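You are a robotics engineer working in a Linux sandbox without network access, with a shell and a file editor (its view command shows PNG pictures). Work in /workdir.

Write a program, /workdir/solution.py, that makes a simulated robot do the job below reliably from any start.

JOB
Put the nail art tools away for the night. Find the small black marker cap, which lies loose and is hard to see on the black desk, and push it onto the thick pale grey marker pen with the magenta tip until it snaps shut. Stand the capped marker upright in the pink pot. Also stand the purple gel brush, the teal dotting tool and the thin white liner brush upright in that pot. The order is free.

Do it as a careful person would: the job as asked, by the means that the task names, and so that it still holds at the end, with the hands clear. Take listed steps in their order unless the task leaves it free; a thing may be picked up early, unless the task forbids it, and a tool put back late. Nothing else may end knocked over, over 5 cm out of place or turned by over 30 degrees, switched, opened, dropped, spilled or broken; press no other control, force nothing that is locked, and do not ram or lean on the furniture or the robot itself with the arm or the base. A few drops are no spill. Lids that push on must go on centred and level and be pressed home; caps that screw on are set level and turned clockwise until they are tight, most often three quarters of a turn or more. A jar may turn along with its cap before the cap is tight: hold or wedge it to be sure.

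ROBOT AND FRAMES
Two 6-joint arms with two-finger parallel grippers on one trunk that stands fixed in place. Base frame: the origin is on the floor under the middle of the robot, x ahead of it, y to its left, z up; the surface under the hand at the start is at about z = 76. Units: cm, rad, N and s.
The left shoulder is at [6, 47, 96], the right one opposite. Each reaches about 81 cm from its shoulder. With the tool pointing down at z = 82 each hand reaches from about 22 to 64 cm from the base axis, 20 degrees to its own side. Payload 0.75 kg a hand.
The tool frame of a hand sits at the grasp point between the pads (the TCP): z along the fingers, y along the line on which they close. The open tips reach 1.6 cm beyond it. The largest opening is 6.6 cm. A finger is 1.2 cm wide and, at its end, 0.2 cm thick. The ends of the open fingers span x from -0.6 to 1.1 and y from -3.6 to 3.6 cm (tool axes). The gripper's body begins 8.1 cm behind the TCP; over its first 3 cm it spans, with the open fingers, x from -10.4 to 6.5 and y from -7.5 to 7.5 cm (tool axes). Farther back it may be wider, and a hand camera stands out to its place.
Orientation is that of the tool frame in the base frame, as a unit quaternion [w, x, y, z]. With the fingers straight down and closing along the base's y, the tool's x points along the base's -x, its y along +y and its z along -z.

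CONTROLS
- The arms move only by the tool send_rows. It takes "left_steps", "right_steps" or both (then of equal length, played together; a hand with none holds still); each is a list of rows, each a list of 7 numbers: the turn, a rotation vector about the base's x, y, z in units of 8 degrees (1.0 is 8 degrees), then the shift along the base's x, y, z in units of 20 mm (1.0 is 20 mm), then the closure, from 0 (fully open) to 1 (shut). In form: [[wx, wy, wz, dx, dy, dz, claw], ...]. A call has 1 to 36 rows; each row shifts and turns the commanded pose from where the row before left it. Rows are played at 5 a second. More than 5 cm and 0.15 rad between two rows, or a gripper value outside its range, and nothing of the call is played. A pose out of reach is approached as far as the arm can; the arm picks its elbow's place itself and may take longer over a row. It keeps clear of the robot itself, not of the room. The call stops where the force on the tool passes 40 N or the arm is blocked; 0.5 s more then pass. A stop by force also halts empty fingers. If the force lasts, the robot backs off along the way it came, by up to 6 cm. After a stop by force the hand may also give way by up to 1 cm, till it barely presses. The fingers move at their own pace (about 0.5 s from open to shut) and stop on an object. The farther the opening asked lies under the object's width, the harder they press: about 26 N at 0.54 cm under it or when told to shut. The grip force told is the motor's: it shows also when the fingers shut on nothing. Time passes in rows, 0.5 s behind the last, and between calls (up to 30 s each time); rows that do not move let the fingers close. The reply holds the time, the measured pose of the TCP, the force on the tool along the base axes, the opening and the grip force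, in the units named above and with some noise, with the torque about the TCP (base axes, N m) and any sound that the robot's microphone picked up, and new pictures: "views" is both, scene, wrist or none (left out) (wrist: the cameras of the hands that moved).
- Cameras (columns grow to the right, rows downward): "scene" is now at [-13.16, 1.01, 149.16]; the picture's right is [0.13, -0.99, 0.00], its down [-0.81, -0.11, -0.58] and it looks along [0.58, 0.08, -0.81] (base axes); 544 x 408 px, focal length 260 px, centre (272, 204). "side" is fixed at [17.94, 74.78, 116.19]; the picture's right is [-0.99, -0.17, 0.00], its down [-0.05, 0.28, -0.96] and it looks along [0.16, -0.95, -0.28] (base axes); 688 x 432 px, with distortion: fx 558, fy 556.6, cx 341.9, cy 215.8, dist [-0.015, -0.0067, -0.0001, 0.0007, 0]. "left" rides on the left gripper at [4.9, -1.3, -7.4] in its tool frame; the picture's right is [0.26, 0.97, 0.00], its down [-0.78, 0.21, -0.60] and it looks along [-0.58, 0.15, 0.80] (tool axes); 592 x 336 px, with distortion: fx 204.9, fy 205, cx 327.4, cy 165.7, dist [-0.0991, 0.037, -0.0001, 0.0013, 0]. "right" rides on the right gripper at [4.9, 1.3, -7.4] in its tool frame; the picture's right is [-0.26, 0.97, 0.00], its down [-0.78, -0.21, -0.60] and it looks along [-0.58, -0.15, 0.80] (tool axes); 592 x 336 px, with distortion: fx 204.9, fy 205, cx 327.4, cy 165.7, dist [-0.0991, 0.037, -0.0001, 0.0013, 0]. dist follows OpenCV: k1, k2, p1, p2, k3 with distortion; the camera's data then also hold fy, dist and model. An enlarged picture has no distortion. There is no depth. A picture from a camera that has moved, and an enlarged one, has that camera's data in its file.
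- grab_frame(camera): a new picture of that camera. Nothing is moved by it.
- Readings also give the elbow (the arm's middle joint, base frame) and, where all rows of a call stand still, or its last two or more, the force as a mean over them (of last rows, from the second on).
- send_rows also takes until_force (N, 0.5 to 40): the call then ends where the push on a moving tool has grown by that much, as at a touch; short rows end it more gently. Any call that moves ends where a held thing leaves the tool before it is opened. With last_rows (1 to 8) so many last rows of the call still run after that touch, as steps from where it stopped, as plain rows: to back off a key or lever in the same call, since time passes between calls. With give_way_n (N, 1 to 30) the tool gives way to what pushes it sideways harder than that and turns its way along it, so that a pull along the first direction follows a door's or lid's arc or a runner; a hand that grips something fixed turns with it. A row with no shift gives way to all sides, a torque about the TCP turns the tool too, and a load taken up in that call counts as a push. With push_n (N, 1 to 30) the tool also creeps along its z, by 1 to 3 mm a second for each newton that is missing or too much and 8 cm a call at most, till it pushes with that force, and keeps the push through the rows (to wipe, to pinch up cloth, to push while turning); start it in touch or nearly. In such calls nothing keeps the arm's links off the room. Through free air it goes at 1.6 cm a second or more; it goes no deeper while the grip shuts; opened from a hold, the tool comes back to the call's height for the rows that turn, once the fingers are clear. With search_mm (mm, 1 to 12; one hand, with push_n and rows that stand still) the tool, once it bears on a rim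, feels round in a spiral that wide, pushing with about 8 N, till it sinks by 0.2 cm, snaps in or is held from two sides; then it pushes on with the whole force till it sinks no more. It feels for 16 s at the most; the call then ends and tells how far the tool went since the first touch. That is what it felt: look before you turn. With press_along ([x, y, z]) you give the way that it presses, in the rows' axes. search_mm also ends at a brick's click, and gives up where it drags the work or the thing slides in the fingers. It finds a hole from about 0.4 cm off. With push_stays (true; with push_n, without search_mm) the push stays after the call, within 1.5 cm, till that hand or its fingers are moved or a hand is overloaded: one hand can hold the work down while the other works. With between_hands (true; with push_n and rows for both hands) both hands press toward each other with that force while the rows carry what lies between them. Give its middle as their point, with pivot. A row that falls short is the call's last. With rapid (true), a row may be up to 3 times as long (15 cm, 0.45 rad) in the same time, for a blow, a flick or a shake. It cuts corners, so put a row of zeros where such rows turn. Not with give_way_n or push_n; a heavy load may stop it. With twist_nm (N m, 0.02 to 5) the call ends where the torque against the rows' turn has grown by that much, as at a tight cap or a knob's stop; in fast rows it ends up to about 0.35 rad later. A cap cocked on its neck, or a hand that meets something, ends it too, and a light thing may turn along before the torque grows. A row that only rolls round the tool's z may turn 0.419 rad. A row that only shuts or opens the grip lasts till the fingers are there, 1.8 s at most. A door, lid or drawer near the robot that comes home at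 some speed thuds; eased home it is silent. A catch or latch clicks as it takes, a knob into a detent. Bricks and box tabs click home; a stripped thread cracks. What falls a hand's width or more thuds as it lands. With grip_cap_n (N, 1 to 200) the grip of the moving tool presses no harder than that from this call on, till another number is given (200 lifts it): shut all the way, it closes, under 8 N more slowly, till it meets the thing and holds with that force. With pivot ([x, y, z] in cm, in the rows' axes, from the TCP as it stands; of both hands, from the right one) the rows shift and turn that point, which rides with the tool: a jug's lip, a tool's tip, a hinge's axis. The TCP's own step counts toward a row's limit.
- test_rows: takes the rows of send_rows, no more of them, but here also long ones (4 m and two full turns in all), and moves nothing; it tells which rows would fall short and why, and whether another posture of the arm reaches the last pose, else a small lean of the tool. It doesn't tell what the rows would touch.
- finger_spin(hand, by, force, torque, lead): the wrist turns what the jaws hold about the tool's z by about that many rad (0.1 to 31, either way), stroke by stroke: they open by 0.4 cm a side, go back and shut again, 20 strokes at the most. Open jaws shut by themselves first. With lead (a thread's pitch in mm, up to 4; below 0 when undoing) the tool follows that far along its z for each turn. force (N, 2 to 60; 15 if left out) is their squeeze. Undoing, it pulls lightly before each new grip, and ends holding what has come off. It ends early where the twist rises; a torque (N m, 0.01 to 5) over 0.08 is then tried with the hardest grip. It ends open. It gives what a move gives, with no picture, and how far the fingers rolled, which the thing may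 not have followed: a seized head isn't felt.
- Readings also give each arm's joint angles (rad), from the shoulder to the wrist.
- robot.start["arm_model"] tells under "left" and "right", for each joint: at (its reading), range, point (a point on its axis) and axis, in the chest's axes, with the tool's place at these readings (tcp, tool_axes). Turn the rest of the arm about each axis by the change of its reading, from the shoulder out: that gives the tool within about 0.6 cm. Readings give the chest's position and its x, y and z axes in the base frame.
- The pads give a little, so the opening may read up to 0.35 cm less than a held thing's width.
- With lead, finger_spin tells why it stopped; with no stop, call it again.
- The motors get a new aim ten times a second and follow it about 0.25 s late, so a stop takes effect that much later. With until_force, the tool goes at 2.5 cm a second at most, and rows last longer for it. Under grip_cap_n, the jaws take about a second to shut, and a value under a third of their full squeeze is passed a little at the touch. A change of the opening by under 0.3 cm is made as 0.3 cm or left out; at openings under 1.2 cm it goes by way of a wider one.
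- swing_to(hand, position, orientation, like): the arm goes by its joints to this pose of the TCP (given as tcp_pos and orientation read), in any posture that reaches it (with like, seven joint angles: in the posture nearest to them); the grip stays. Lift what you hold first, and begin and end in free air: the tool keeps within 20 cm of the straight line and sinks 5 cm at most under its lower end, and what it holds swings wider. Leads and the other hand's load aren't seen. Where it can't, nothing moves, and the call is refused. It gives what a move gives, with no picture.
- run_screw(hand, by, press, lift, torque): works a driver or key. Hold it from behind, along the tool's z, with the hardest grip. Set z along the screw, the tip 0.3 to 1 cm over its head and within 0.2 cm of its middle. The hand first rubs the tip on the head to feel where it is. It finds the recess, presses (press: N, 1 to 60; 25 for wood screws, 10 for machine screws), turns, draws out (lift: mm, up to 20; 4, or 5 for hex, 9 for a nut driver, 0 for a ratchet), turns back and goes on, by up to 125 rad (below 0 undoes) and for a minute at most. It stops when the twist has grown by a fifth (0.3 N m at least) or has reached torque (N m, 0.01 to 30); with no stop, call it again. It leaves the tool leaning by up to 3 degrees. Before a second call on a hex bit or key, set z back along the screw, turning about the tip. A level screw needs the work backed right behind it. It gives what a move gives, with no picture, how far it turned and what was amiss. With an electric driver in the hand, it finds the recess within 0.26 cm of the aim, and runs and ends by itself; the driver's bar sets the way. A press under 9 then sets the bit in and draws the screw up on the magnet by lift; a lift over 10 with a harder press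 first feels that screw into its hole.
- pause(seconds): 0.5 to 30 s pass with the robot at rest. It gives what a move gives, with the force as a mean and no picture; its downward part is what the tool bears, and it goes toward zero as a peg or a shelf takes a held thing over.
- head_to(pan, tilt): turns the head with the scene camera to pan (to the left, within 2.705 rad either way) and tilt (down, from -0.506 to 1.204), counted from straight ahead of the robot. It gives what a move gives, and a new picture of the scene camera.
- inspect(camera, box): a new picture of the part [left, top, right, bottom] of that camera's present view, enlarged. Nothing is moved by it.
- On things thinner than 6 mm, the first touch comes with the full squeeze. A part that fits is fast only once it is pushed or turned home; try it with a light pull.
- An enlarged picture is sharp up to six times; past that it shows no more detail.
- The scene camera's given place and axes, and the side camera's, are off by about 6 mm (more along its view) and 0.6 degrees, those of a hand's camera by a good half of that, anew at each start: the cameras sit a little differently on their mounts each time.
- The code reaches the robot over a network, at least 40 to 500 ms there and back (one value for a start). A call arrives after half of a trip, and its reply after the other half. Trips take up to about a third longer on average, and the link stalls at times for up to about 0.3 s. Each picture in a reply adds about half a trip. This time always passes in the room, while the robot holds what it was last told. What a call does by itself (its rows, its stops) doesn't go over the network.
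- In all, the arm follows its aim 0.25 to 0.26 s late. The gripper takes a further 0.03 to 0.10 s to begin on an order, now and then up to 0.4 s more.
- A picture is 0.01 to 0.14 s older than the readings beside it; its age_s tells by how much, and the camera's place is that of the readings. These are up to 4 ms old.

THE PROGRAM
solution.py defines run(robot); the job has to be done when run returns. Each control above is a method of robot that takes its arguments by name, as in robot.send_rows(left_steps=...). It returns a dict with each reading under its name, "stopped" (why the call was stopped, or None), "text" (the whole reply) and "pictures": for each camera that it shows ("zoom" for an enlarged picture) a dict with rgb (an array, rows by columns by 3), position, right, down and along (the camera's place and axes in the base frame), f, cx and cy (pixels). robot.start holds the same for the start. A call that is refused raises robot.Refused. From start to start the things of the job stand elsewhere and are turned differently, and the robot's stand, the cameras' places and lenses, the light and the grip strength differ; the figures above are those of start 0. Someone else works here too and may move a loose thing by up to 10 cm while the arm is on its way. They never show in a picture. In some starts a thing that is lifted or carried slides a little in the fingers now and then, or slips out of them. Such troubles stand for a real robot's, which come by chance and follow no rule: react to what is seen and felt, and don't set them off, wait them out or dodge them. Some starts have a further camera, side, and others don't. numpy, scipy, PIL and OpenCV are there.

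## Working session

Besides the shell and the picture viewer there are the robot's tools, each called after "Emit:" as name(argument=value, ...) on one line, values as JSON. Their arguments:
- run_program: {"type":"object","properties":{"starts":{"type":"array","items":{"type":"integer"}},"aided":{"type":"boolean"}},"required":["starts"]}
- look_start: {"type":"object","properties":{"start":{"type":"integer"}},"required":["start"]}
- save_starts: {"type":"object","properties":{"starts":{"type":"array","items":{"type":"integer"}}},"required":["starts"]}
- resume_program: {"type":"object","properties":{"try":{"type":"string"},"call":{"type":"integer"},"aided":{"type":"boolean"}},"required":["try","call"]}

Start 0 reads:
time: 0.0
left_tcp_pos: [32.47, 14.29, 102.11]
left_orientation: [-0.004, 0.0, 1.0, 0.005]
left_contact_force: [-0.2, -0.4, 0.8]
left_torque: [0.0, 0.0, 0.01]
left_gripper_width: 6.6
left_grasp_force: 0.1
left_joint angles: [0.892, 0.222, 0.0, 1.412, 0.0, 1.522, 0.89]
left_elbow: [13.82, 37.4, 124.01]
right_tcp_pos: [32.5, -13.97, 102.15]
right_orientation: [-0.004, -0.001, 1.0, -0.004]
right_contact_force: [0.2, -1.0, -0.8]
right_torque: [0.04, -0.06, 0.0]
right_gripper_width: 6.6
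right_grasp_force: 0.1
right_joint angles: [0.894, 0.23, 0.0, 1.398, 0.002, 1.525, 0.892]
right_elbow: [13.89, -37.09, 123.81]
chest position: [0.0, -0.0, 96.01]
chest axes: [[1.0, 0.0, 0.0], [0.0, 1.0, 0.0], [0.0, 0.0, 1.0]]
head pan, tilt: [0.133, 0.949]
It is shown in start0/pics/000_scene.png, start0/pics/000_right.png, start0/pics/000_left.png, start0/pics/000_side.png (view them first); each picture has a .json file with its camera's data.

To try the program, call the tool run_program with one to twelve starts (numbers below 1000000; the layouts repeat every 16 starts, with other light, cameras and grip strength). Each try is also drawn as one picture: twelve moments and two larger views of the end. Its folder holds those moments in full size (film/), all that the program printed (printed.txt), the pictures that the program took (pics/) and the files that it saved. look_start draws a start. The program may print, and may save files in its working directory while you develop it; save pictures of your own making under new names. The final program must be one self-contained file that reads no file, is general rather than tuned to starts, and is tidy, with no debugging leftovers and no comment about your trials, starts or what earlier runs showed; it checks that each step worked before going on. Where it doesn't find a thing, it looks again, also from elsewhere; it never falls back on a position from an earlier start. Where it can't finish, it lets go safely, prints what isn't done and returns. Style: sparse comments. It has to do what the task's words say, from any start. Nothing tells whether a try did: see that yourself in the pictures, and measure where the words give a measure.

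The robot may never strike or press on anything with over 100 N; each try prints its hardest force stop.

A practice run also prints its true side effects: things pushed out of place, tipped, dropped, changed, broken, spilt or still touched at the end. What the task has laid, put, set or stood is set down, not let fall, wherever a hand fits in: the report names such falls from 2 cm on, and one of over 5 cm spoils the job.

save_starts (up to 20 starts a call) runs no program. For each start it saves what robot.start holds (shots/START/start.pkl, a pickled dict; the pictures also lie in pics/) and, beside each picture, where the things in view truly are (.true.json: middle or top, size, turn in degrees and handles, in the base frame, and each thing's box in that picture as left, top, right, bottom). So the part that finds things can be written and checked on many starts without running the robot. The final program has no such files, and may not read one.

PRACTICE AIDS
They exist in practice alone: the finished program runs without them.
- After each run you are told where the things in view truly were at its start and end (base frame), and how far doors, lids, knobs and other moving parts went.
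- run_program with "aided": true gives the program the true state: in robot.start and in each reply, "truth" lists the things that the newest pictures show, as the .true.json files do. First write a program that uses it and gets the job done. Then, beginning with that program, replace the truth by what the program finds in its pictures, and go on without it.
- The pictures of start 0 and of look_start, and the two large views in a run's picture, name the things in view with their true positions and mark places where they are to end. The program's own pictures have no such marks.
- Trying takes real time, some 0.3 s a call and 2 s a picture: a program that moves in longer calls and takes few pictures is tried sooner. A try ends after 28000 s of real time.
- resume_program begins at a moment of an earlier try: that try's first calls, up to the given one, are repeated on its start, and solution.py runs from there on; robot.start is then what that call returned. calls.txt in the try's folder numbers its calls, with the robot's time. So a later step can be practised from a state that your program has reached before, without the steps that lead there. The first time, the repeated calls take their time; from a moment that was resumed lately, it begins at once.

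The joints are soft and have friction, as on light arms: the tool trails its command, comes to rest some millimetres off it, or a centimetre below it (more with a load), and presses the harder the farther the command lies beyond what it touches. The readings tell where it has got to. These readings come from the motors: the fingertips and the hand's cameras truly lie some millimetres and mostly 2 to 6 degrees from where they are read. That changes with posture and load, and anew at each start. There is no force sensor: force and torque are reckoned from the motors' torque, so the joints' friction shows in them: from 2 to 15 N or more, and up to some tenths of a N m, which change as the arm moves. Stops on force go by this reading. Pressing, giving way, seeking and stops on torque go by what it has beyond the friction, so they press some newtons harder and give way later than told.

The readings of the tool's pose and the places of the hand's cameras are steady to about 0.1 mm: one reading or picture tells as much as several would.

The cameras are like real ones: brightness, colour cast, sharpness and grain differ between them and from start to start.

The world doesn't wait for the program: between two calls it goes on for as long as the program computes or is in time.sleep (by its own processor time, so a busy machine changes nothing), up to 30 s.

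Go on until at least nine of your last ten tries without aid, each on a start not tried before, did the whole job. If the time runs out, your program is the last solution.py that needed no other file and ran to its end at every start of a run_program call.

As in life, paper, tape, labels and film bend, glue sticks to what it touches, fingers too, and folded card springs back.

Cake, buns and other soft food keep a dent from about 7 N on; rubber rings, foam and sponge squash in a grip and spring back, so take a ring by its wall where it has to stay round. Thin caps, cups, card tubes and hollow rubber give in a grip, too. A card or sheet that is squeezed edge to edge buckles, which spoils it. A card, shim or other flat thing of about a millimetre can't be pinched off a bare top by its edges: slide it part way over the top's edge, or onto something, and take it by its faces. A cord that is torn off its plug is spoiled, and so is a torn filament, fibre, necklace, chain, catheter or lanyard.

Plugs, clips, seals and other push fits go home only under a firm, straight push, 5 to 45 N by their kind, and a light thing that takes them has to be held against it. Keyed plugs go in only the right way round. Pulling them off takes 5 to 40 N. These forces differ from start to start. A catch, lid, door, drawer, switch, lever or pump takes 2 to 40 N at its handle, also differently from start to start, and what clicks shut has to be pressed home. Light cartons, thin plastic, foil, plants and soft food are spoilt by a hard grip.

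```bash
cd /workdir && ls -laR . | head -50 && nproc && free -g && python3 -V && cat start0/pics/*.json
```

```text
.:
total 16
drwxr-xr-x  4 agent agent 4096 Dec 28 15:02 .
drwxr-xr-x 22 root  root  4096 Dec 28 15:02 ..
drwxr-xr-x  2 agent agent 4096 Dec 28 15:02 pics
drwxr-xr-x  3 agent agent 4096 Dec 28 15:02 start0

./pics:
total 8
drwxr-xr-x 2 agent agent 4096 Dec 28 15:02 .
drwxr-xr-x 4 agent agent 4096 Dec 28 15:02 ..

./start0:
total 12
drwxr-xr-x 3 agent agent 4096 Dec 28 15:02 .
drwxr-xr-x 4 agent agent 4096 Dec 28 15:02 ..
drwxr-xr-x 2 agent agent 4096 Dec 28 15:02 pics

./start0/pics:
total 1268
drwxr-xr-x 2 agent agent   4096 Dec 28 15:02 .
drwxr-xr-x 3 agent agent   4096 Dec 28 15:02 ..
-rw-r--r-- 1 agent agent    271 Jan  1  1970 000_left.json
-rw-r--r-- 1 agent agent 311223 Jan  1  1970 000_left.png
-rw-r--r-- 1 agent agent    277 Jan  1  1970 000_right.json
-rw-r--r-- 1 agent agent 287221 Jan  1  1970 000_right.png
-rw-r--r-- 1 agent agent    196 Jan  1  1970 000_scene.json
-rw-r--r-- 1 agent agent 264663 Jan  1  1970 000_scene.png
-rw-r--r-- 1 agent agent    272 Jan  1  1970 000_side.json
-rw-r--r-- 1 agent agent 404261 Jan  1  1970 000_side.png
2
               total        used        free      shared  buff/cache   available
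Mem:               3           0           3           0           0           3
Swap:              0           0           0
Python 3.13.15
{"position": [27.6, 12.86, 109.54], "right": [-0.2547, 0.967, 0.0122], "down": [0.7798, 0.1979, 0.5939], "along": [0.572, 0.1607, -0.8044], "f": 204.9, "cx": 327.4, "cy": 165.7, "fy": 205.0, "dist": [-0.0991, 0.037, -0.0001, 0.0013, 0], "model": "radial", "age_s": 0.037}{"position": [27.69, -12.55, 109.47], "right": [0.2555, 0.9667, -0.0104], "down": [0.7802, -0.1998, 0.5927], "along": [0.5709, -0.1595, -0.8053], "f": 204.9, "cx": 327.4, "cy": 165.7, "fy": 205.0, "dist": [-0.0991, 0.037, -0.0001, 0.0013, 0], "model": "radial", "age_s": 0.035}{"position": [-13.16, 1.01, 149.16], "right": [0.1325, -0.9912, 0.0], "down": [-0.8063, -0.1078, -0.5816], "along": [0.5764, 0.0771, -0.8135], "f": 260.3, "cx": 272.0, "cy": 204.0, "age_s": 0.016}{"position": [17.94, 74.78, 116.19], "right": [-0.9856, -0.169, 0.0], "down": [-0.0479, 0.2795, -0.959], "along": [0.162, -0.9452, -0.2836], "f": 558.0, "cx": 341.9, "cy": 215.8, "fy": 556.6, "dist": [-0.015, -0.0067, -0.0001, 0.0007, 0], "model": "radial", "age_s": 0.09}
```

View /workdir/start0/pics/000_scene.png

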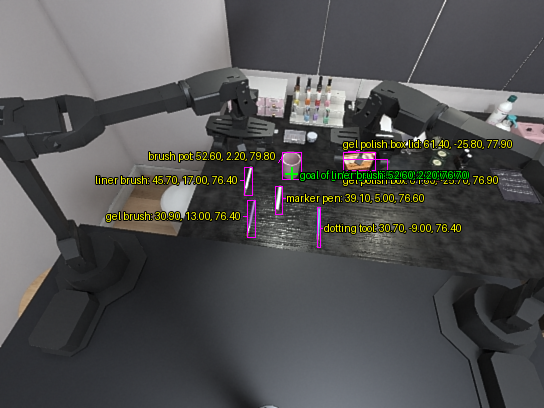

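View /workdir/start0/pics/000_right.png

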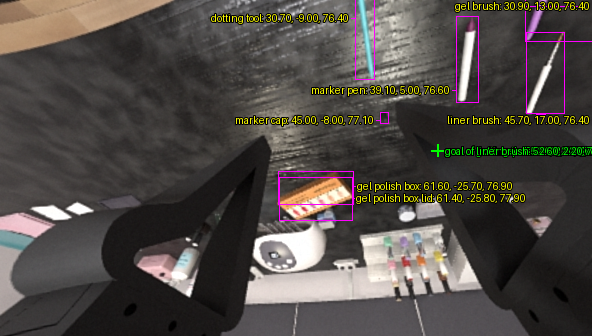

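View /workdir/start0/pics/000_left.png

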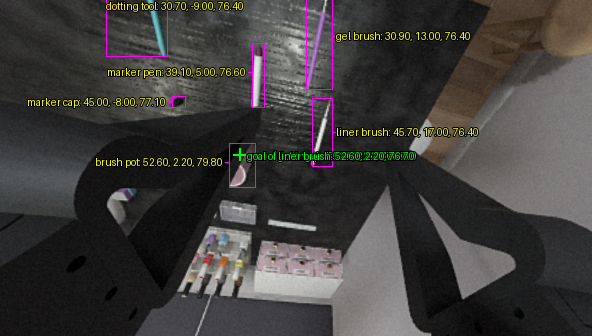

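View /workdir/start0/pics/000_side.png

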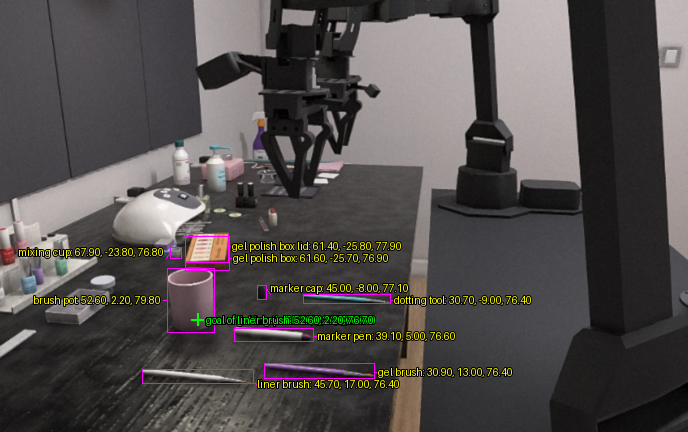

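Emit:
save_starts(starts=[0,1,2,3,4,5,6,7,8,9,10,11,12,13,14,15])

```text
shots/0: start.pkl, pics/000_scene.true.json, pics/000_right.true.json, pics/000_left.true.json, pics/000_side.true.json
shots/1: start.pkl, pics/000_scene.true.json, pics/000_right.true.json, pics/000_left.true.json, pics/000_side.true.json
shots/2: start.pkl, pics/000_scene.true.json, pics/000_right.true.json, pics/000_left.true.json, pics/000_side.true.json
shots/3: start.pkl, pics/000_scene.true.json, pics/000_right.true.json, pics/000_left.true.json, pics/000_side.true.json
shots/4: start.pkl, pics/000_scene.true.json, pics/000_right.true.json, pics/000_left.true.json, pics/000_side.true.json
shots/5: start.pkl, pics/000_scene.true.json, pics/000_right.true.json, pics/000_left.true.json, pics/000_side.true.json
shots/6: start.pkl, pics/000_scene.true.json, pics/000_right.true.json, pics/000_left.true.json, pics/000_side.true.json
shots/7: start.pkl, pics/000_scene.true.json, pics/000_right.true.json, pics/000_left.true.json, pics/000_side.true.json
shots/8: start.pkl, pics/000_scene.true.json, pics/000_right.true.json, pics/000_left.true.json, pics/000_side.true.json
shots/9: start.pkl, pics/000_scene.true.json, pics/000_right.true.json, pics/000_left.true.json, pics/000_side.true.json
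shots/10: start.pkl, pics/000_scene.true.json, pics/000_right.true.json, pics/000_left.true.json, pics/000_side.true.json
shots/11: start.pkl, pics/000_scene.true.json, pics/000_right.true.json, pics/000_left.true.json, pics/000_side.true.json
shots/12: start.pkl, pics/000_scene.true.json, pics/000_right.true.json, pics/000_left.true.json, pics/000_side.true.json
shots/13: start.pkl, pics/000_scene.true.json, pics/000_right.true.json, pics/000_left.true.json, pics/000_side.true.json
shots/14: start.pkl, pics/000_scene.true.json, pics/000_right.true.json, pics/000_left.true.json, pics/000_side.true.json
shots/15: start.pkl, pics/000_scene.true.json, pics/000_right.true.json, pics/000_left.true.json, pics/000_side.true.json
```

```bash
cd /workdir && ls shots/0 shots/0/pics && cat shots/0/pics/000_side.true.json && python3 -c "
import pickle
d=pickle.load(open('shots/0/start.pkl','rb'))
for k,v in d.items():
    if k=='pictures':
        for c,p in v.items(): print(c,{a:(b.shape if a=='rgb' else b) for a,b in p.items()})
    else: print(k,repr(v))
"
```

```text
shots/0:
pics
start.pkl

shots/0/pics:
000_left.json
000_left.png
000_left.true.json
000_right.json
000_right.png
000_right.true.json
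000_scene.json
000_scene.png
000_scene.true.json
000_side.json
000_side.png
000_side.true.json
{"time_s": 0.0, "things": [{"name": "marker pen", "centre": [39.1, 5.0, 76.6], "size": [1.2, 1.2, 11.8], "yaw": -90.0, "tilt": 90, "foot_top_z": [75.8, 77.4], "box": [234, 328, 313, 341]}, {"name": "brush pot", "centre": [52.6, 2.2, 79.8], "size": [6.6, 6.3, 7.5], "yaw": -162.0, "tilt": 0, "foot_top_z": [76.0, 83.5], "box": [167, 268, 214, 332]}, {"name": "gel brush", "centre": [30.9, 13.0, 76.4], "size": [0.8, 0.8, 14.2], "yaw": -90.0, "tilt": 90, "foot_top_z": [75.9, 76.9], "box": [264, 363, 374, 378]}, {"name": "dotting tool", "centre": [30.7, -9.0, 76.4], "size": [0.8, 0.8, 14.5], "yaw": -90.0, "tilt": 90, "foot_top_z": [75.9, 76.9], "box": [303, 294, 390, 303]}, {"name": "liner brush", "centre": [45.7, 17.0, 76.4], "size": [0.8, 0.8, 14.6], "yaw": -90.0, "tilt": 90, "foot_top_z": [75.9, 76.9], "box": [142, 369, 253, 383]}, {"name": "marker cap", "centre": [45.0, -8.0, 77.1], "size": [1.1, 1.2, 2.2], "yaw": -90.0, "tilt": 0, "foot_top_z": [76.0, 78.2], "box": [257, 285, 266, 299]}, {"name": "gel polish box lid", "centre": [61.4, -25.8, 77.9], "handles": [[58.1, -26.9, 77.9]], "moves": "turns", "axis": [-0.31, 0.95, 0.0], "pivot": [65.1, -24.6, 77.9], "now": -0.0, "shut_open": [0.0, 150.0], "box": [185, 233, 228, 262]}, {"name": "gel polish box", "centre": [61.6, -25.7, 76.9], "size": [16.2, 7.3, 1.9], "yaw": -72.0, "tilt": 0, "foot_top_z": [76.0, 77.9], "box": [185, 236, 229, 270]}, {"name": "mixing cup", "centre": [67.9, -23.8, 76.8], "size": [2.2, 2.2, 1.6], "yaw": -90.0, "tilt": 0, "foot_top_z": [76.0, 77.6], "box": [170, 247, 181, 258]}]}stopped None
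text 'time: 0.0\nleft_tcp_pos: [32.47, 14.29, 102.11]\nleft_orientation: [-0.004, 0.0, 1.0, 0.005]\nleft_contact_force: [-0.2, -0.4, 0.8]\nleft_torque: [0.0, 0.0, 0.01]\nleft_gripper_width: 6.6\nleft_grasp_force: 0.1\nleft_joint angles: [0.892, 0.222, 0.0, 1.412, 0.0, 1.522, 0.89]\nleft_elbow: [13.82, 37.4, 124.01]\nright_tcp_pos: [32.5, -13.97, 102.15]\nright_orientation: [-0.004, -0.001, 1.0, -0.004]\nright_contact_force: [0.2, -1.0, -0.8]\nright_torque: [0.04, -0.06, 0.0]\nright_gripper_width: 6.6\nright_grasp_force: 0.1\nright_joint angles: [0.894, 0.23, 0.0, 1.398, 0.002, 1.525, 0.892]\nright_elbow: [13.89, -37.09, 123.81]\nchest position: [0.0, -0.0, 96.01]\nchest axes: [[1.0, 0.0, 0.0], [0.0, 1.0, 0.0], [0.0, 0.0, 1.0]]\nhead pan, tilt: [0.133, 0.949]'
time 0.0
left_tcp_pos [32.47, 14.29, 102.11]
left_orientation [-0.004, 0.0, 1.0, 0.005]
left_contact_force [-0.2, -0.4, 0.8]
left_torque [0.0, 0.0, 0.01]
left_gripper_width 6.6
left_grasp_force 0.1
left_joint angles [0.892, 0.222, 0.0, 1.412, 0.0, 1.522, 0.89]
left_elbow [13.82, 37.4, 124.01]
right_tcp_pos [32.5, -13.97, 102.15]
right_orientation [-0.004, -0.001, 1.0, -0.004]
right_contact_force [0.2, -1.0, -0.8]
right_torque [0.04, -0.06, 0.0]
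right_gripper_width 6.6
right_grasp_force 0.1
right_joint angles [0.894, 0.23, 0.0, 1.398, 0.002, 1.525, 0.892]
right_elbow [13.89, -37.09, 123.81]
chest position [0.0, -0.0, 96.01]
chest axes [[1.0, 0.0, 0.0], [0.0, 1.0, 0.0], [0.0, 0.0, 1.0]]
head pan, tilt [0.133, 0.949]
scene {'position': array([-13.16,   1.01, 149.16]), 'right': array([ 0.1325, -0.9912,  0.    ]), 'down': array([-0.8063, -0.1078, -0.5816]), 'along': array([ 0.5764,  0.0771, -0.8135]), 'f': 260.3, 'cx': 272.0, 'cy': 204.0, 'age_s': 0.016, 'rgb': (408, 544, 3)}
right {'position': array([ 27.69, -12.55, 109.47]), 'right': array([ 0.2555,  0.9667, -0.0104]), 'down': array([ 0.7802, -0.1998,  0.5927]), 'along': array([ 0.5709, -0.1595, -0.8053]), 'f': 204.9, 'cx': 327.4, 'cy': 165.7, 'fy': 205.0, 'dist': array([-0.0991,  0.037 , -0.0001,  0.0013,  0.    ]), 'model': 'radial', 'age_s': 0.035, 'rgb': (336, 592, 3)}
left {'position': array([ 27.6 ,  12.86, 109.54]), 'right': array([-0.2547,  0.967 ,  0.0122]), 'down': array([0.7798, 0.1979, 0.5939]), 'along': array([ 0.572 ,  0.1607, -0.8044]), 'f': 204.9, 'cx': 327.4, 'cy': 165.7, 'fy': 205.0, 'dist': array([-0.0991,  0.037 , -0.0001,  0.0013,  0.    ]), 'model': 'radial', 'age_s': 0.037, 'rgb': (336, 592, 3)}
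side {'position': array([ 17.94,  74.78, 116.19]), 'right': array([-0.9856, -0.169 ,  0.    ]), 'down': array([-0.0479,  0.2795, -0.959 ]), 'along': array([ 0.162 , -0.9452, -0.2836]), 'f': 558.0, 'cx': 341.9, 'cy': 215.8, 'fy': 556.6, 'dist': array([-0.015 , -0.0067, -0.0001,  0.0007,  0.    ]), 'model': 'radial', 'age_s': 0.09, 'rgb': (432, 688, 3)}
arm_model {'left': {'at': [0.89117, 0.22148, 0.0, 1.41197, -0.00017, 1.5214, 0.88977], 'range': [[-3.05433, 3.05433], [-1.81514, 1.22173], [0.0, 0.0], [0.03491, 3.10669], [-3.05433, 3.05433], [-1.8326, 2.19911], [-3.05433, 3.05433]], 'point': [[6.0, 47.0, -4.8], [6.0, 47.0, 0.0], [6.0, 47.0, 0.0], [13.79, 37.36, 27.96], [26.34, 21.83, 26.71], [32.61, 14.07, 26.08], [32.53, 14.18, 15.61]], 'axis': [[0.0, 0.0, -1.0], [0.7778, 0.6286, 0.0], [0.0, 0.0, 0.0], [0.7778, 0.6286, 0.0], [-0.6273, 0.7762, 0.0625], [0.7778, 0.6285, 0.0002], [0.0081, -0.0103, 0.9999]], 'slides': [False, False, False, False, False, False, False], 'tcp': [32.46, 14.28, 6.11], 'tool_axes': [[-1.0, 0.0005, 0.0073], [0.0006, 0.9999, 0.0103], [-0.0073, 0.0103, -0.9999]]}, 'right': {'at': [0.89431, 0.23056, 0.0, 1.39801, 0.00122, 1.52612, 0.89221], 'range': [[-3.05433, 3.05433], [-1.81514, 1.22173], [0.0, 0.0], [0.03491, 3.10669], [-3.05433, 3.05433], [-1.8326, 2.19911], [-3.05433, 3.05433]], 'point': [[6.0, -47.0, -4.81], [6.0, -47.0, 0.0], [6.0, -47.0, 0.0], [13.92, -37.13, 27.84], [26.42, -21.56, 26.69], [32.67, -13.78, 26.11], [32.57, -13.88, 15.64]], 'axis': [[0.0, 0.0, 1.0], [-0.7798, 0.626, 0.0], [0.0, 0.0, 0.0], [-0.7798, 0.626, 0.0], [0.625, 0.7785, -0.0578], [-0.7798, 0.6261, 0.0013], [-0.0092, -0.0094, -0.9999]], 'slides': [False, False, False, False, False, False, False], 'tcp': [32.49, -13.97, 6.14], 'tool_axes': [[-1.0, -0.0012, 0.0085], [-0.0013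, 1.0, -0.0094], [-0.0084, -0.0094, -0.9999]]}}
```

```bash
cd /workdir && cat > /tmp/t.py <<'E'
import json,glob,pickle
for s in range(16):
    th={}
    for f in glob.glob(f'shots/{s}/pics/*.true.json'):
        for t in json.load(open(f))['things']: th[t['name']]=t
    d=pickle.load(open(f'shots/{s}/start.pkl','rb'))
    print('==',s,d['left_tcp_pos'],d['right_tcp_pos'],d['head pan, tilt'],d['chest position'],[ (c,p['f'],p['rgb'].shape[:2]) for c,p in d['pictures'].items()], d['pictures'].get('side',{}).get('position'))
    for n,t in th.items():
        print('   ',n,t['centre'],t.get('size'),t.get('yaw'),t.get('tilt'))
E
python3 /tmp/t.py
```

```text
== 0 [32.47, 14.29, 102.11] [32.5, -13.97, 102.15] [0.133, 0.949] [0.0, -0.0, 96.01] [('scene', 260.3, (408, 544)), ('right', 204.9, (336, 592)), ('left', 204.9, (336, 592)), ('side', 558.0, (432, 688))] [ 17.94  74.78 116.19]
    marker pen [39.1, 5.0, 76.6] [1.2, 1.2, 11.8] -90.0 90
    brush pot [52.6, 2.2, 79.8] [6.6, 6.3, 7.5] -162.0 0
    gel brush [30.9, 13.0, 76.4] [0.8, 0.8, 14.2] -90.0 90
    dotting tool [30.7, -9.0, 76.4] [0.8, 0.8, 14.5] -90.0 90
    liner brush [45.7, 17.0, 76.4] [0.8, 0.8, 14.6] -90.0 90
    marker cap [45.0, -8.0, 77.1] [1.1, 1.2, 2.2] -90.0 0
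    gel polish box lid [61.4, -25.8, 77.9] None None None
    gel polish box [61.6, -25.7, 76.9] [16.2, 7.3, 1.9] -72.0 0
    mixing cup [67.9, -23.8, 76.8] [2.2, 2.2, 1.6] -90.0 0
== 1 [26.48, 11.95, 107.78] [33.42, -11.68, 102.02] [0.04, 0.944] [0.0, 0.01, 95.99] [('scene', 256.2, (408, 544)), ('right', 204.9, (336, 592)), ('left', 204.9, (336, 592)), ('side', 508.8, (432, 688))] [ 76.68  52.07 127.1 ]
    marker pen [39.1, 0.0, 76.6] [1.2, 1.2, 11.8] -90.0 90
    brush pot [51.9, 0.6, 79.8] [6.6, 6.3, 7.5] -139.0 0
    gel brush [30.9, 8.0, 76.4] [0.8, 0.8, 14.2] -90.0 90
    dotting tool [30.7, -14.0, 76.4] [0.8, 0.8, 14.5] -90.0 90
    liner brush [45.7, 12.0, 76.4] [0.8, 0.8, 14.6] -90.0 90
    marker cap [45.0, -13.0, 77.1] [1.1, 1.2, 2.2] -90.0 0
    gel polish box lid [61.4, -30.8, 77.9] None None None
    gel polish box [61.6, -30.7, 76.9] [16.2, 7.3, 1.9] -72.0 0
== 2 [32.88, 13.15, 102.06] [26.11, -12.56, 107.5] [0.271, 0.963] [0.01, 0.0, 95.99] [('scene', 215.1, (408, 544)), ('right', 204.9, (336, 592)), ('left', 204.9, (336, 592)), ('side', 540.6, (432, 688))] [ 70.41 -61.81 111.15]
    marker pen [39.1, 5.0, 76.6] [1.2, 1.2, 11.8] -90.0 90
    brush pot [53.2, -6.5, 79.8] [6.6, 6.3, 7.5] 163.0 0
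    gel brush [30.9, 13.0, 76.4] [0.8, 0.8, 14.2] -90.0 90
    dotting tool [30.7, -9.0, 76.4] [0.8, 0.8, 14.5] -90.0 90
    liner brush [45.7, 17.0, 76.4] [0.8, 0.8, 14.6] -90.0 90
    marker cap [45.0, -8.0, 77.1] [1.1, 1.2, 2.2] -90.0 0
== 3 [28.36, 6.19, 107.55] [31.99, -15.17, 102.17] [0.017, 0.789] [-0.0, -0.0, 96.01] [('scene', 269.1, (408, 544)), ('right', 204.9, (336, 592)), ('left', 204.9, (336, 592)), ('side', 508.3, (432, 688))] [ 83.66  42.55 124.01]
    marker pen [39.1, -5.0, 76.6] [1.2, 1.2, 11.8] -90.0 90
    brush pot [54.2, 0.9, 79.8] [6.6, 6.3, 7.5] 56.0 0
    gel brush [30.9, 3.0, 76.4] [0.8, 0.8, 14.2] -90.0 90
    dotting tool [30.7, -19.0, 76.4] [0.8, 0.8, 14.5] -90.0 90
    liner brush [45.7, 7.0, 76.4] [0.8, 0.8, 14.6] -90.0 90
    marker cap [45.0, -18.0, 77.1] [1.1, 1.2, 2.2] -90.0 0
    gel polish box lid [61.4, -35.8, 77.9] None None None
    gel polish box [61.6, -35.7, 76.9] [16.2, 7.3, 1.9] -72.0 0
== 4 [32.62, 13.73, 102.15] [32.11, -14.85, 102.18] [-0.311, 0.935] [0.01, -0.0, 95.98] [('scene', 251.4, (408, 544)), ('right', 204.9, (336, 592)), ('left', 204.9, (336, 592)), ('side', 482.4, (432, 688))] [ 78.08  57.63 110.88]
    marker pen [39.1, 0.0, 76.6] [1.2, 1.2, 11.8] -90.0 90
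    brush pot [53.6, -2.2, 79.8] [6.6, 6.3, 7.5] -3.0 0
    gel brush [30.9, 8.0, 76.4] [0.8, 0.8, 14.2] -90.0 90
    dotting tool [30.7, -14.0, 76.4] [0.8, 0.8, 14.5] -90.0 90
    liner brush [45.7, 12.0, 76.4] [0.8, 0.8, 14.6] -90.0 90
    marker cap [45.0, -13.0, 77.1] [1.1, 1.2, 2.2] -90.0 0
    gel polish box lid [61.4, -30.8, 77.9] None None None
    gel polish box [61.6, -30.7, 76.9] [16.2, 7.3, 1.9] -72.0 0
== 5 [32.35, 14.4, 102.12] [27.8, -8.41, 107.1] [-0.026, 0.953] [-0.01, -0.0, 96.0] [('scene', 248.8, (408, 544)), ('right', 204.9, (336, 592)), ('left', 204.9, (336, 592)), ('side', 558.7, (432, 688))] [ 28.39  77.53 115.16]
    marker pen [39.1, 5.0, 76.6] [1.2, 1.2, 11.8] -90.0 90
    brush pot [51.6, 3.0, 79.8] [6.6, 6.3, 7.5] 72.0 0
    gel brush [30.9, 13.0, 76.4] [0.8, 0.8, 14.2] -90.0 90
    dotting tool [30.7, -9.0, 76.4] [0.8, 0.8, 14.5] -90.0 90
    liner brush [45.7, 17.0, 76.4] [0.8, 0.8, 14.6] -90.0 90
    marker cap [45.0, -8.0, 77.1] [1.1, 1.2, 2.2] -90.0 0
== 6 [33.84, 10.47, 102.06] [34.95, -23.0, 105.29] [-0.321, 0.937] [-0.0, 0.02, 95.98] [('scene', 280.5, (408, 544)), ('right', 204.9, (336, 592)), ('left', 204.9, (336, 592)), ('side', 573.6, (432, 688))] [ 16.2  -78.22 114.35]
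    marker pen [39.1, -5.0, 76.6] [1.2, 1.2, 11.8] -90.0 90
    brush pot [53.9, -1.0, 79.8] [6.6, 6.3, 7.5] -20.0 0
    gel brush [30.9, 3.0, 76.4] [0.8, 0.8, 14.2] -90.0 90
    dotting tool [30.7, -19.0, 76.4] [0.8, 0.8, 14.5] -90.0 90
    liner brush [45.7, 7.0, 76.4] [0.8, 0.8, 14.6] -90.0 90
    marker cap [45.0, -18.0, 77.1] [1.1, 1.2, 2.2] -90.0 0
    gel polish box lid [61.4, -35.8, 77.9] None None None
    gel polish box [61.6, -35.7, 76.9] [16.2, 7.3, 1.9] -72.0 0
== 7 [37.36, 18.84, 102.12] [27.77, -8.33, 107.03] [-0.019, 0.972] [-0.01, -0.0, 96.01] [('scene', 219.3, (408, 544)), ('right', 204.9, (336, 592)), ('left', 204.9, (336, 592)), ('side', 564.8, (432, 688))] [ 61.03 -61.12 122.88]
    marker pen [39.1, 5.0, 76.6] [1.2, 1.2, 11.8] -90.0 90
    brush pot [47.6, -1.1, 79.8] [6.6, 6.3, 7.5] 18.0 0
    gel brush [30.9, 13.0, 76.4] [0.8, 0.8, 14.2] -90.0 90
    dotting tool [30.7, -9.0, 76.4] [0.8, 0.8, 14.5] -90.0 90
    liner brush [45.7, 17.0, 76.4] [0.8, 0.8, 14.6] -90.0 90
    marker cap [45.0, -8.0, 77.1] [1.1, 1.2, 2.2] -90.0 0
== 8 [30.53, 18.04, 110.88] [33.76, -10.62, 102.07] [-0.106, 0.791] [-0.0, -0.01, 96.0] [('scene', 239.8, (408, 544)), ('right', 204.9, (336, 592)), ('left', 204.9, (336, 592)), ('side', 487.5, (432, 688))] [ 72.65  69.34 113.05]
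    marker pen [39.1, 10.0, 76.6] [1.2, 1.2, 11.8] -90.0 90
    brush pot [53.7, -3.5, 79.8] [6.6, 6.3, 7.5] -113.0 0
    gel brush [30.9, 18.0, 76.4] [0.8, 0.8, 14.2] -90.0 90
    dotting tool [30.7, -4.0, 76.4] [0.8, 0.8, 14.5] -90.0 90
    liner brush [45.7, 22.0, 76.4] [0.8, 0.8, 14.6] -90.0 90
    marker cap [45.0, -3.0, 77.1] [1.1, 1.2, 2.2] -90.0 0
    gel polish box lid [61.4, -20.8, 77.9] None None None
    gel polish box [61.6, -20.7, 76.9] [16.2, 7.3, 1.9] -72.0 0
    mixing cup [67.9, -18.8, 76.8] [2.2, 2.2, 1.6] -90.0 0
    nail buffer [70.8, -20.2, 77.9] [3.6, 2.7, 1.3] -87.0 0
== 9 [31.03, 17.2, 106.66] [26.97, -10.7, 107.23] [0.222, 1.054] [0.02, -0.01, 95.98] [('scene', 215.3, (408, 544)), ('right', 204.9, (336, 592)), ('left', 204.9, (336, 592)), ('side', 500.9, (432, 688))] [ 63.74  65.92 126.07]
    marker pen [39.1, 5.0, 76.6] [1.2, 1.2, 11.8] -90.0 90
    brush pot [54.2, -5.2, 79.8] [6.6, 6.3, 7.5] 176.0 0
    gel brush [30.9, 13.0, 76.4] [0.8, 0.8, 14.2] -90.0 90
    dotting tool [30.7, -9.0, 76.4] [0.8, 0.8, 14.5] -90.0 90
    liner brush [45.7, 17.0, 76.4] [0.8, 0.8, 14.6] -90.0 90
    marker cap [45.0, -8.0, 77.1] [1.1, 1.2, 2.2] -90.0 0
== 10 [28.47, 5.76, 105.14] [35.93, -21.42, 106.32] [-0.243, 0.792] [0.01, 0.01, 95.98] [('scene', 213.2, (408, 544)), ('right', 204.9, (336, 592)), ('left', 204.9, (336, 592)), ('side', 493.8, (432, 688))] [ 68.25  58.31 114.19]
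    marker pen [39.1, -5.0, 76.6] [1.2, 1.2, 11.8] -90.0 90
    brush pot [53.8, -3.5, 79.8] [6.6, 6.3, 7.5] 52.0 0
    gel brush [30.9, 3.0, 76.4] [0.8, 0.8, 14.2] -90.0 90
    dotting tool [30.7, -19.0, 76.4] [0.8, 0.8, 14.5] -90.0 90
    liner brush [45.7, 7.0, 76.4] [0.8, 0.8, 14.6] -90.0 90
    marker cap [45.0, -18.0, 77.1] [1.1, 1.2, 2.2] -90.0 0
    gel polish box lid [61.4, -35.8, 77.9] None None None
    gel polish box [61.6, -35.7, 76.9] [16.2, 7.3, 1.9] -72.0 0
== 11 [28.21, 6.8, 105.02] [41.94, -31.47, 105.64] [0.178, 1.147] [0.0, 0.01, 96.0] [('scene', 236.4, (408, 544)), ('right', 204.9, (336, 592)), ('left', 204.9, (336, 592)), ('side', 536.6, (432, 688))] [ 40.89  66.98 109.41]
    marker pen [39.1, -5.0, 76.6] [1.2, 1.2, 11.8] -90.0 90
    brush pot [42.4, -11.9, 79.8] [6.6, 6.3, 7.5] 163.0 0
    gel brush [30.9, 3.0, 76.4] [0.8, 0.8, 14.2] -90.0 90
    dotting tool [30.7, -19.0, 76.4] [0.8, 0.8, 14.5] -90.0 90
    liner brush [45.7, 7.0, 76.4] [0.8, 0.8, 14.6] -90.0 90
    marker cap [45.0, -18.0, 77.1] [1.1, 1.2, 2.2] -90.0 0
    gel polish box lid [61.4, -35.8, 77.9] None None None
    gel polish box [61.6, -35.7, 76.9] [16.2, 7.3, 1.9] -72.0 0
    mixing cup [67.9, -33.8, 76.8] [2.2, 2.2, 1.6] -90.0 0
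    nail buffer [70.4, -35.1, 76.6] [4.2, 2.7, 1.3] -86.0 0
    gel polish bottle [54.5, -57.7, 78.0] [2.2, 1.6, 4.0] -46.0 0
    ten second key [75.1, -46.1, 85.1] None None None
    swatch stick [71.8, -44.3, 77.2] [10.0, 1.0, 0.3] 19.0 0
    thirty second key [76.6, -47.9, 85.5] None None None
== 12 [34.78, 6.89, 102.01] [36.75, -20.0, 102.1] [-0.119, 1.014] [0.0, 0.01, 95.98] [('scene', 268.7, (408, 544)), ('right', 204.9, (336, 592)), ('left', 204.9, (336, 592)), ('side', 471.3, (432, 688))] [ 83.97  47.81 110.54]
    marker pen [39.1, -5.0, 76.6] [1.2, 1.2, 11.8] -90.0 90
    brush pot [53.3, -2.7, 79.8] [6.6, 6.3, 7.5] -164.0 0
    gel brush [30.9, 3.0, 76.4] [0.8, 0.8, 14.2] -90.0 90
    dotting tool [30.7, -19.0, 76.4] [0.8, 0.8, 14.5] -90.0 90
    liner brush [45.7, 7.0, 76.4] [0.8, 0.8, 14.6] -90.0 90
    marker cap [45.0, -18.0, 77.1] [1.1, 1.2, 2.2] -90.0 0
    gel polish box lid [61.4, -35.8, 77.9] None None None
    gel polish box [61.6, -35.7, 76.9] [16.2, 7.3, 1.9] -72.0 0
    mixing cup [67.9, -33.9, 76.8] [2.2, 2.2, 1.6] -90.0 0
    jar lid [72.0, -15.0, 78.1] [3.8, 4.0, 1.0] -90.0 0
    nail tip case lid [71.9, -8.0, 77.9] None None None
    nail buffer [70.4, -35.1, 76.6] [4.2, 2.7, 1.3] -86.0 0
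    false nail tip [72.0, -8.8, 76.4] [2.2, 1.1, 0.4] 4.0 0
    nail tip case [72.0, -8.0, 76.9] [8.5, 5.5, 1.8] -90.0 0
== 13 [28.69, 20.75, 114.54] [34.99, -5.45, 102.02] [0.487, 1.023] [0.0, 0.01, 96.0] [('scene', 208.3, (408, 544)), ('right', 204.9, (336, 592)), ('left', 204.9, (336, 592)), ('side', 550.2, (432, 688))] [  7.64  74.52 124.92]
    marker pen [39.1, 10.0, 76.6] [1.2, 1.2, 11.8] -90.0 90
    brush pot [51.5, 1.5, 79.8] [6.6, 6.3, 7.5] -116.0 0
    gel brush [30.9, 18.0, 76.4] [0.8, 0.8, 14.2] -90.0 90
    dotting tool [30.7, -4.0, 76.4] [0.8, 0.8, 14.5] -90.0 90
    liner brush [45.7, 22.0, 76.4] [0.8, 0.8, 14.6] -90.0 90
    marker cap [45.0, -3.0, 77.1] [1.1, 1.2, 2.2] -90.0 0
    gel polish box lid [61.4, -20.8, 77.9] None None None
    gel polish box [61.6, -20.7, 76.9] [16.2, 7.3, 1.9] -72.0 0
    mixing cup [67.9, -18.9, 76.8] [2.2, 2.2, 1.6] -90.0 0
    jar lid [72.0, 0.0, 78.1] [3.8, 4.0, 1.0] -90.0 0
== 14 [34.39, 8.49, 101.9] [41.67, -25.58, 102.15] [0.168, 0.871] [0.0, 0.03, 96.0] [('scene', 251.6, (408, 544)), ('right', 204.9, (336, 592)), ('left', 204.9, (336, 592)), ('side', 475.9, (432, 688))] [ 83.    45.02 118.34]
    marker pen [39.1, -5.0, 76.6] [1.2, 1.2, 11.8] -90.0 90
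    brush pot [50.6, -7.6, 79.8] [6.6, 6.3, 7.5] 98.0 0
    gel brush [30.9, 3.0, 76.4] [0.8, 0.8, 14.2] -90.0 90
    dotting tool [30.7, -19.0, 76.4] [0.8, 0.8, 14.5] -90.0 90
    liner brush [45.7, 7.0, 76.4] [0.8, 0.8, 14.6] -90.0 90
    marker cap [45.0, -18.0, 77.1] [1.1, 1.2, 2.2] -90.0 0
    gel polish box lid [61.4, -35.8, 77.9] None None None
    gel polish box [61.6, -35.7, 76.9] [16.2, 7.3, 1.9] -72.0 0
    mixing cup [67.9, -33.8, 76.8] [2.2, 2.2, 1.6] -90.0 0
    nail buffer [70.4, -35.1, 76.6] [4.2, 2.7, 1.3] -86.0 0
    jar lid [72.0, -15.0, 78.1] [3.8, 4.0, 1.0] -90.0 0
    glitter jar [72.0, -15.0, 77.1] [3.4, 3.4, 2.2] -90.0 0
    gel polish bottle [54.5, -57.7, 78.0] [2.2, 1.6, 4.0] -46.0 0
    nail tip case lid [71.9, -8.0, 77.9] None None None
    false nail tip [72.4, -10.6, 76.4] [2.1, 1.0, 0.4] 10.0 0
== 15 [35.21, 22.68, 106.02] [27.47, -9.36, 106.53] [-0.271, 0.836] [0.02, 0.0, 96.01] [('scene', 252.6, (408, 544)), ('right', 204.9, (336, 592)), ('left', 204.9, (336, 592)), ('side', 513.8, (432, 688))] [ 63.93  69.67 121.33]
    marker pen [39.1, 5.0, 76.6] [1.2, 1.2, 11.8] -90.0 90
    brush pot [50.8, 1.5, 79.8] [6.6, 6.3, 7.5] 176.0 0
    gel brush [30.9, 13.0, 76.4] [0.8, 0.8, 14.2] -90.0 90
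    dotting tool [30.7, -9.0, 76.4] [0.8, 0.8, 14.5] -90.0 90
    liner brush [45.7, 17.0, 76.4] [0.8, 0.8, 14.6] -90.0 90
    marker cap [45.0, -8.0, 77.1] [1.1, 1.2, 2.2] -90.0 0
```

```bash
cd /workdir && mkdir -p v && cat > /tmp/t.py <<'E'
from PIL import Image
for cam in ['scene','side']:
  for h in range(2):
    ims=[Image.open(f'shots/{s}/pics/000_{cam}.png') for s in range(h*8,h*8+8)]
    w,hh=ims[0].size
    M=Image.new('RGB',(w*3,hh*3))
    for i,m in enumerate(ims): M.paste(m,((i%3)*w,(i//3)*hh))
    M.save(f'v/{cam}{h}.png')
E
python3 /tmp/t.py
```

```text
(no output)
```

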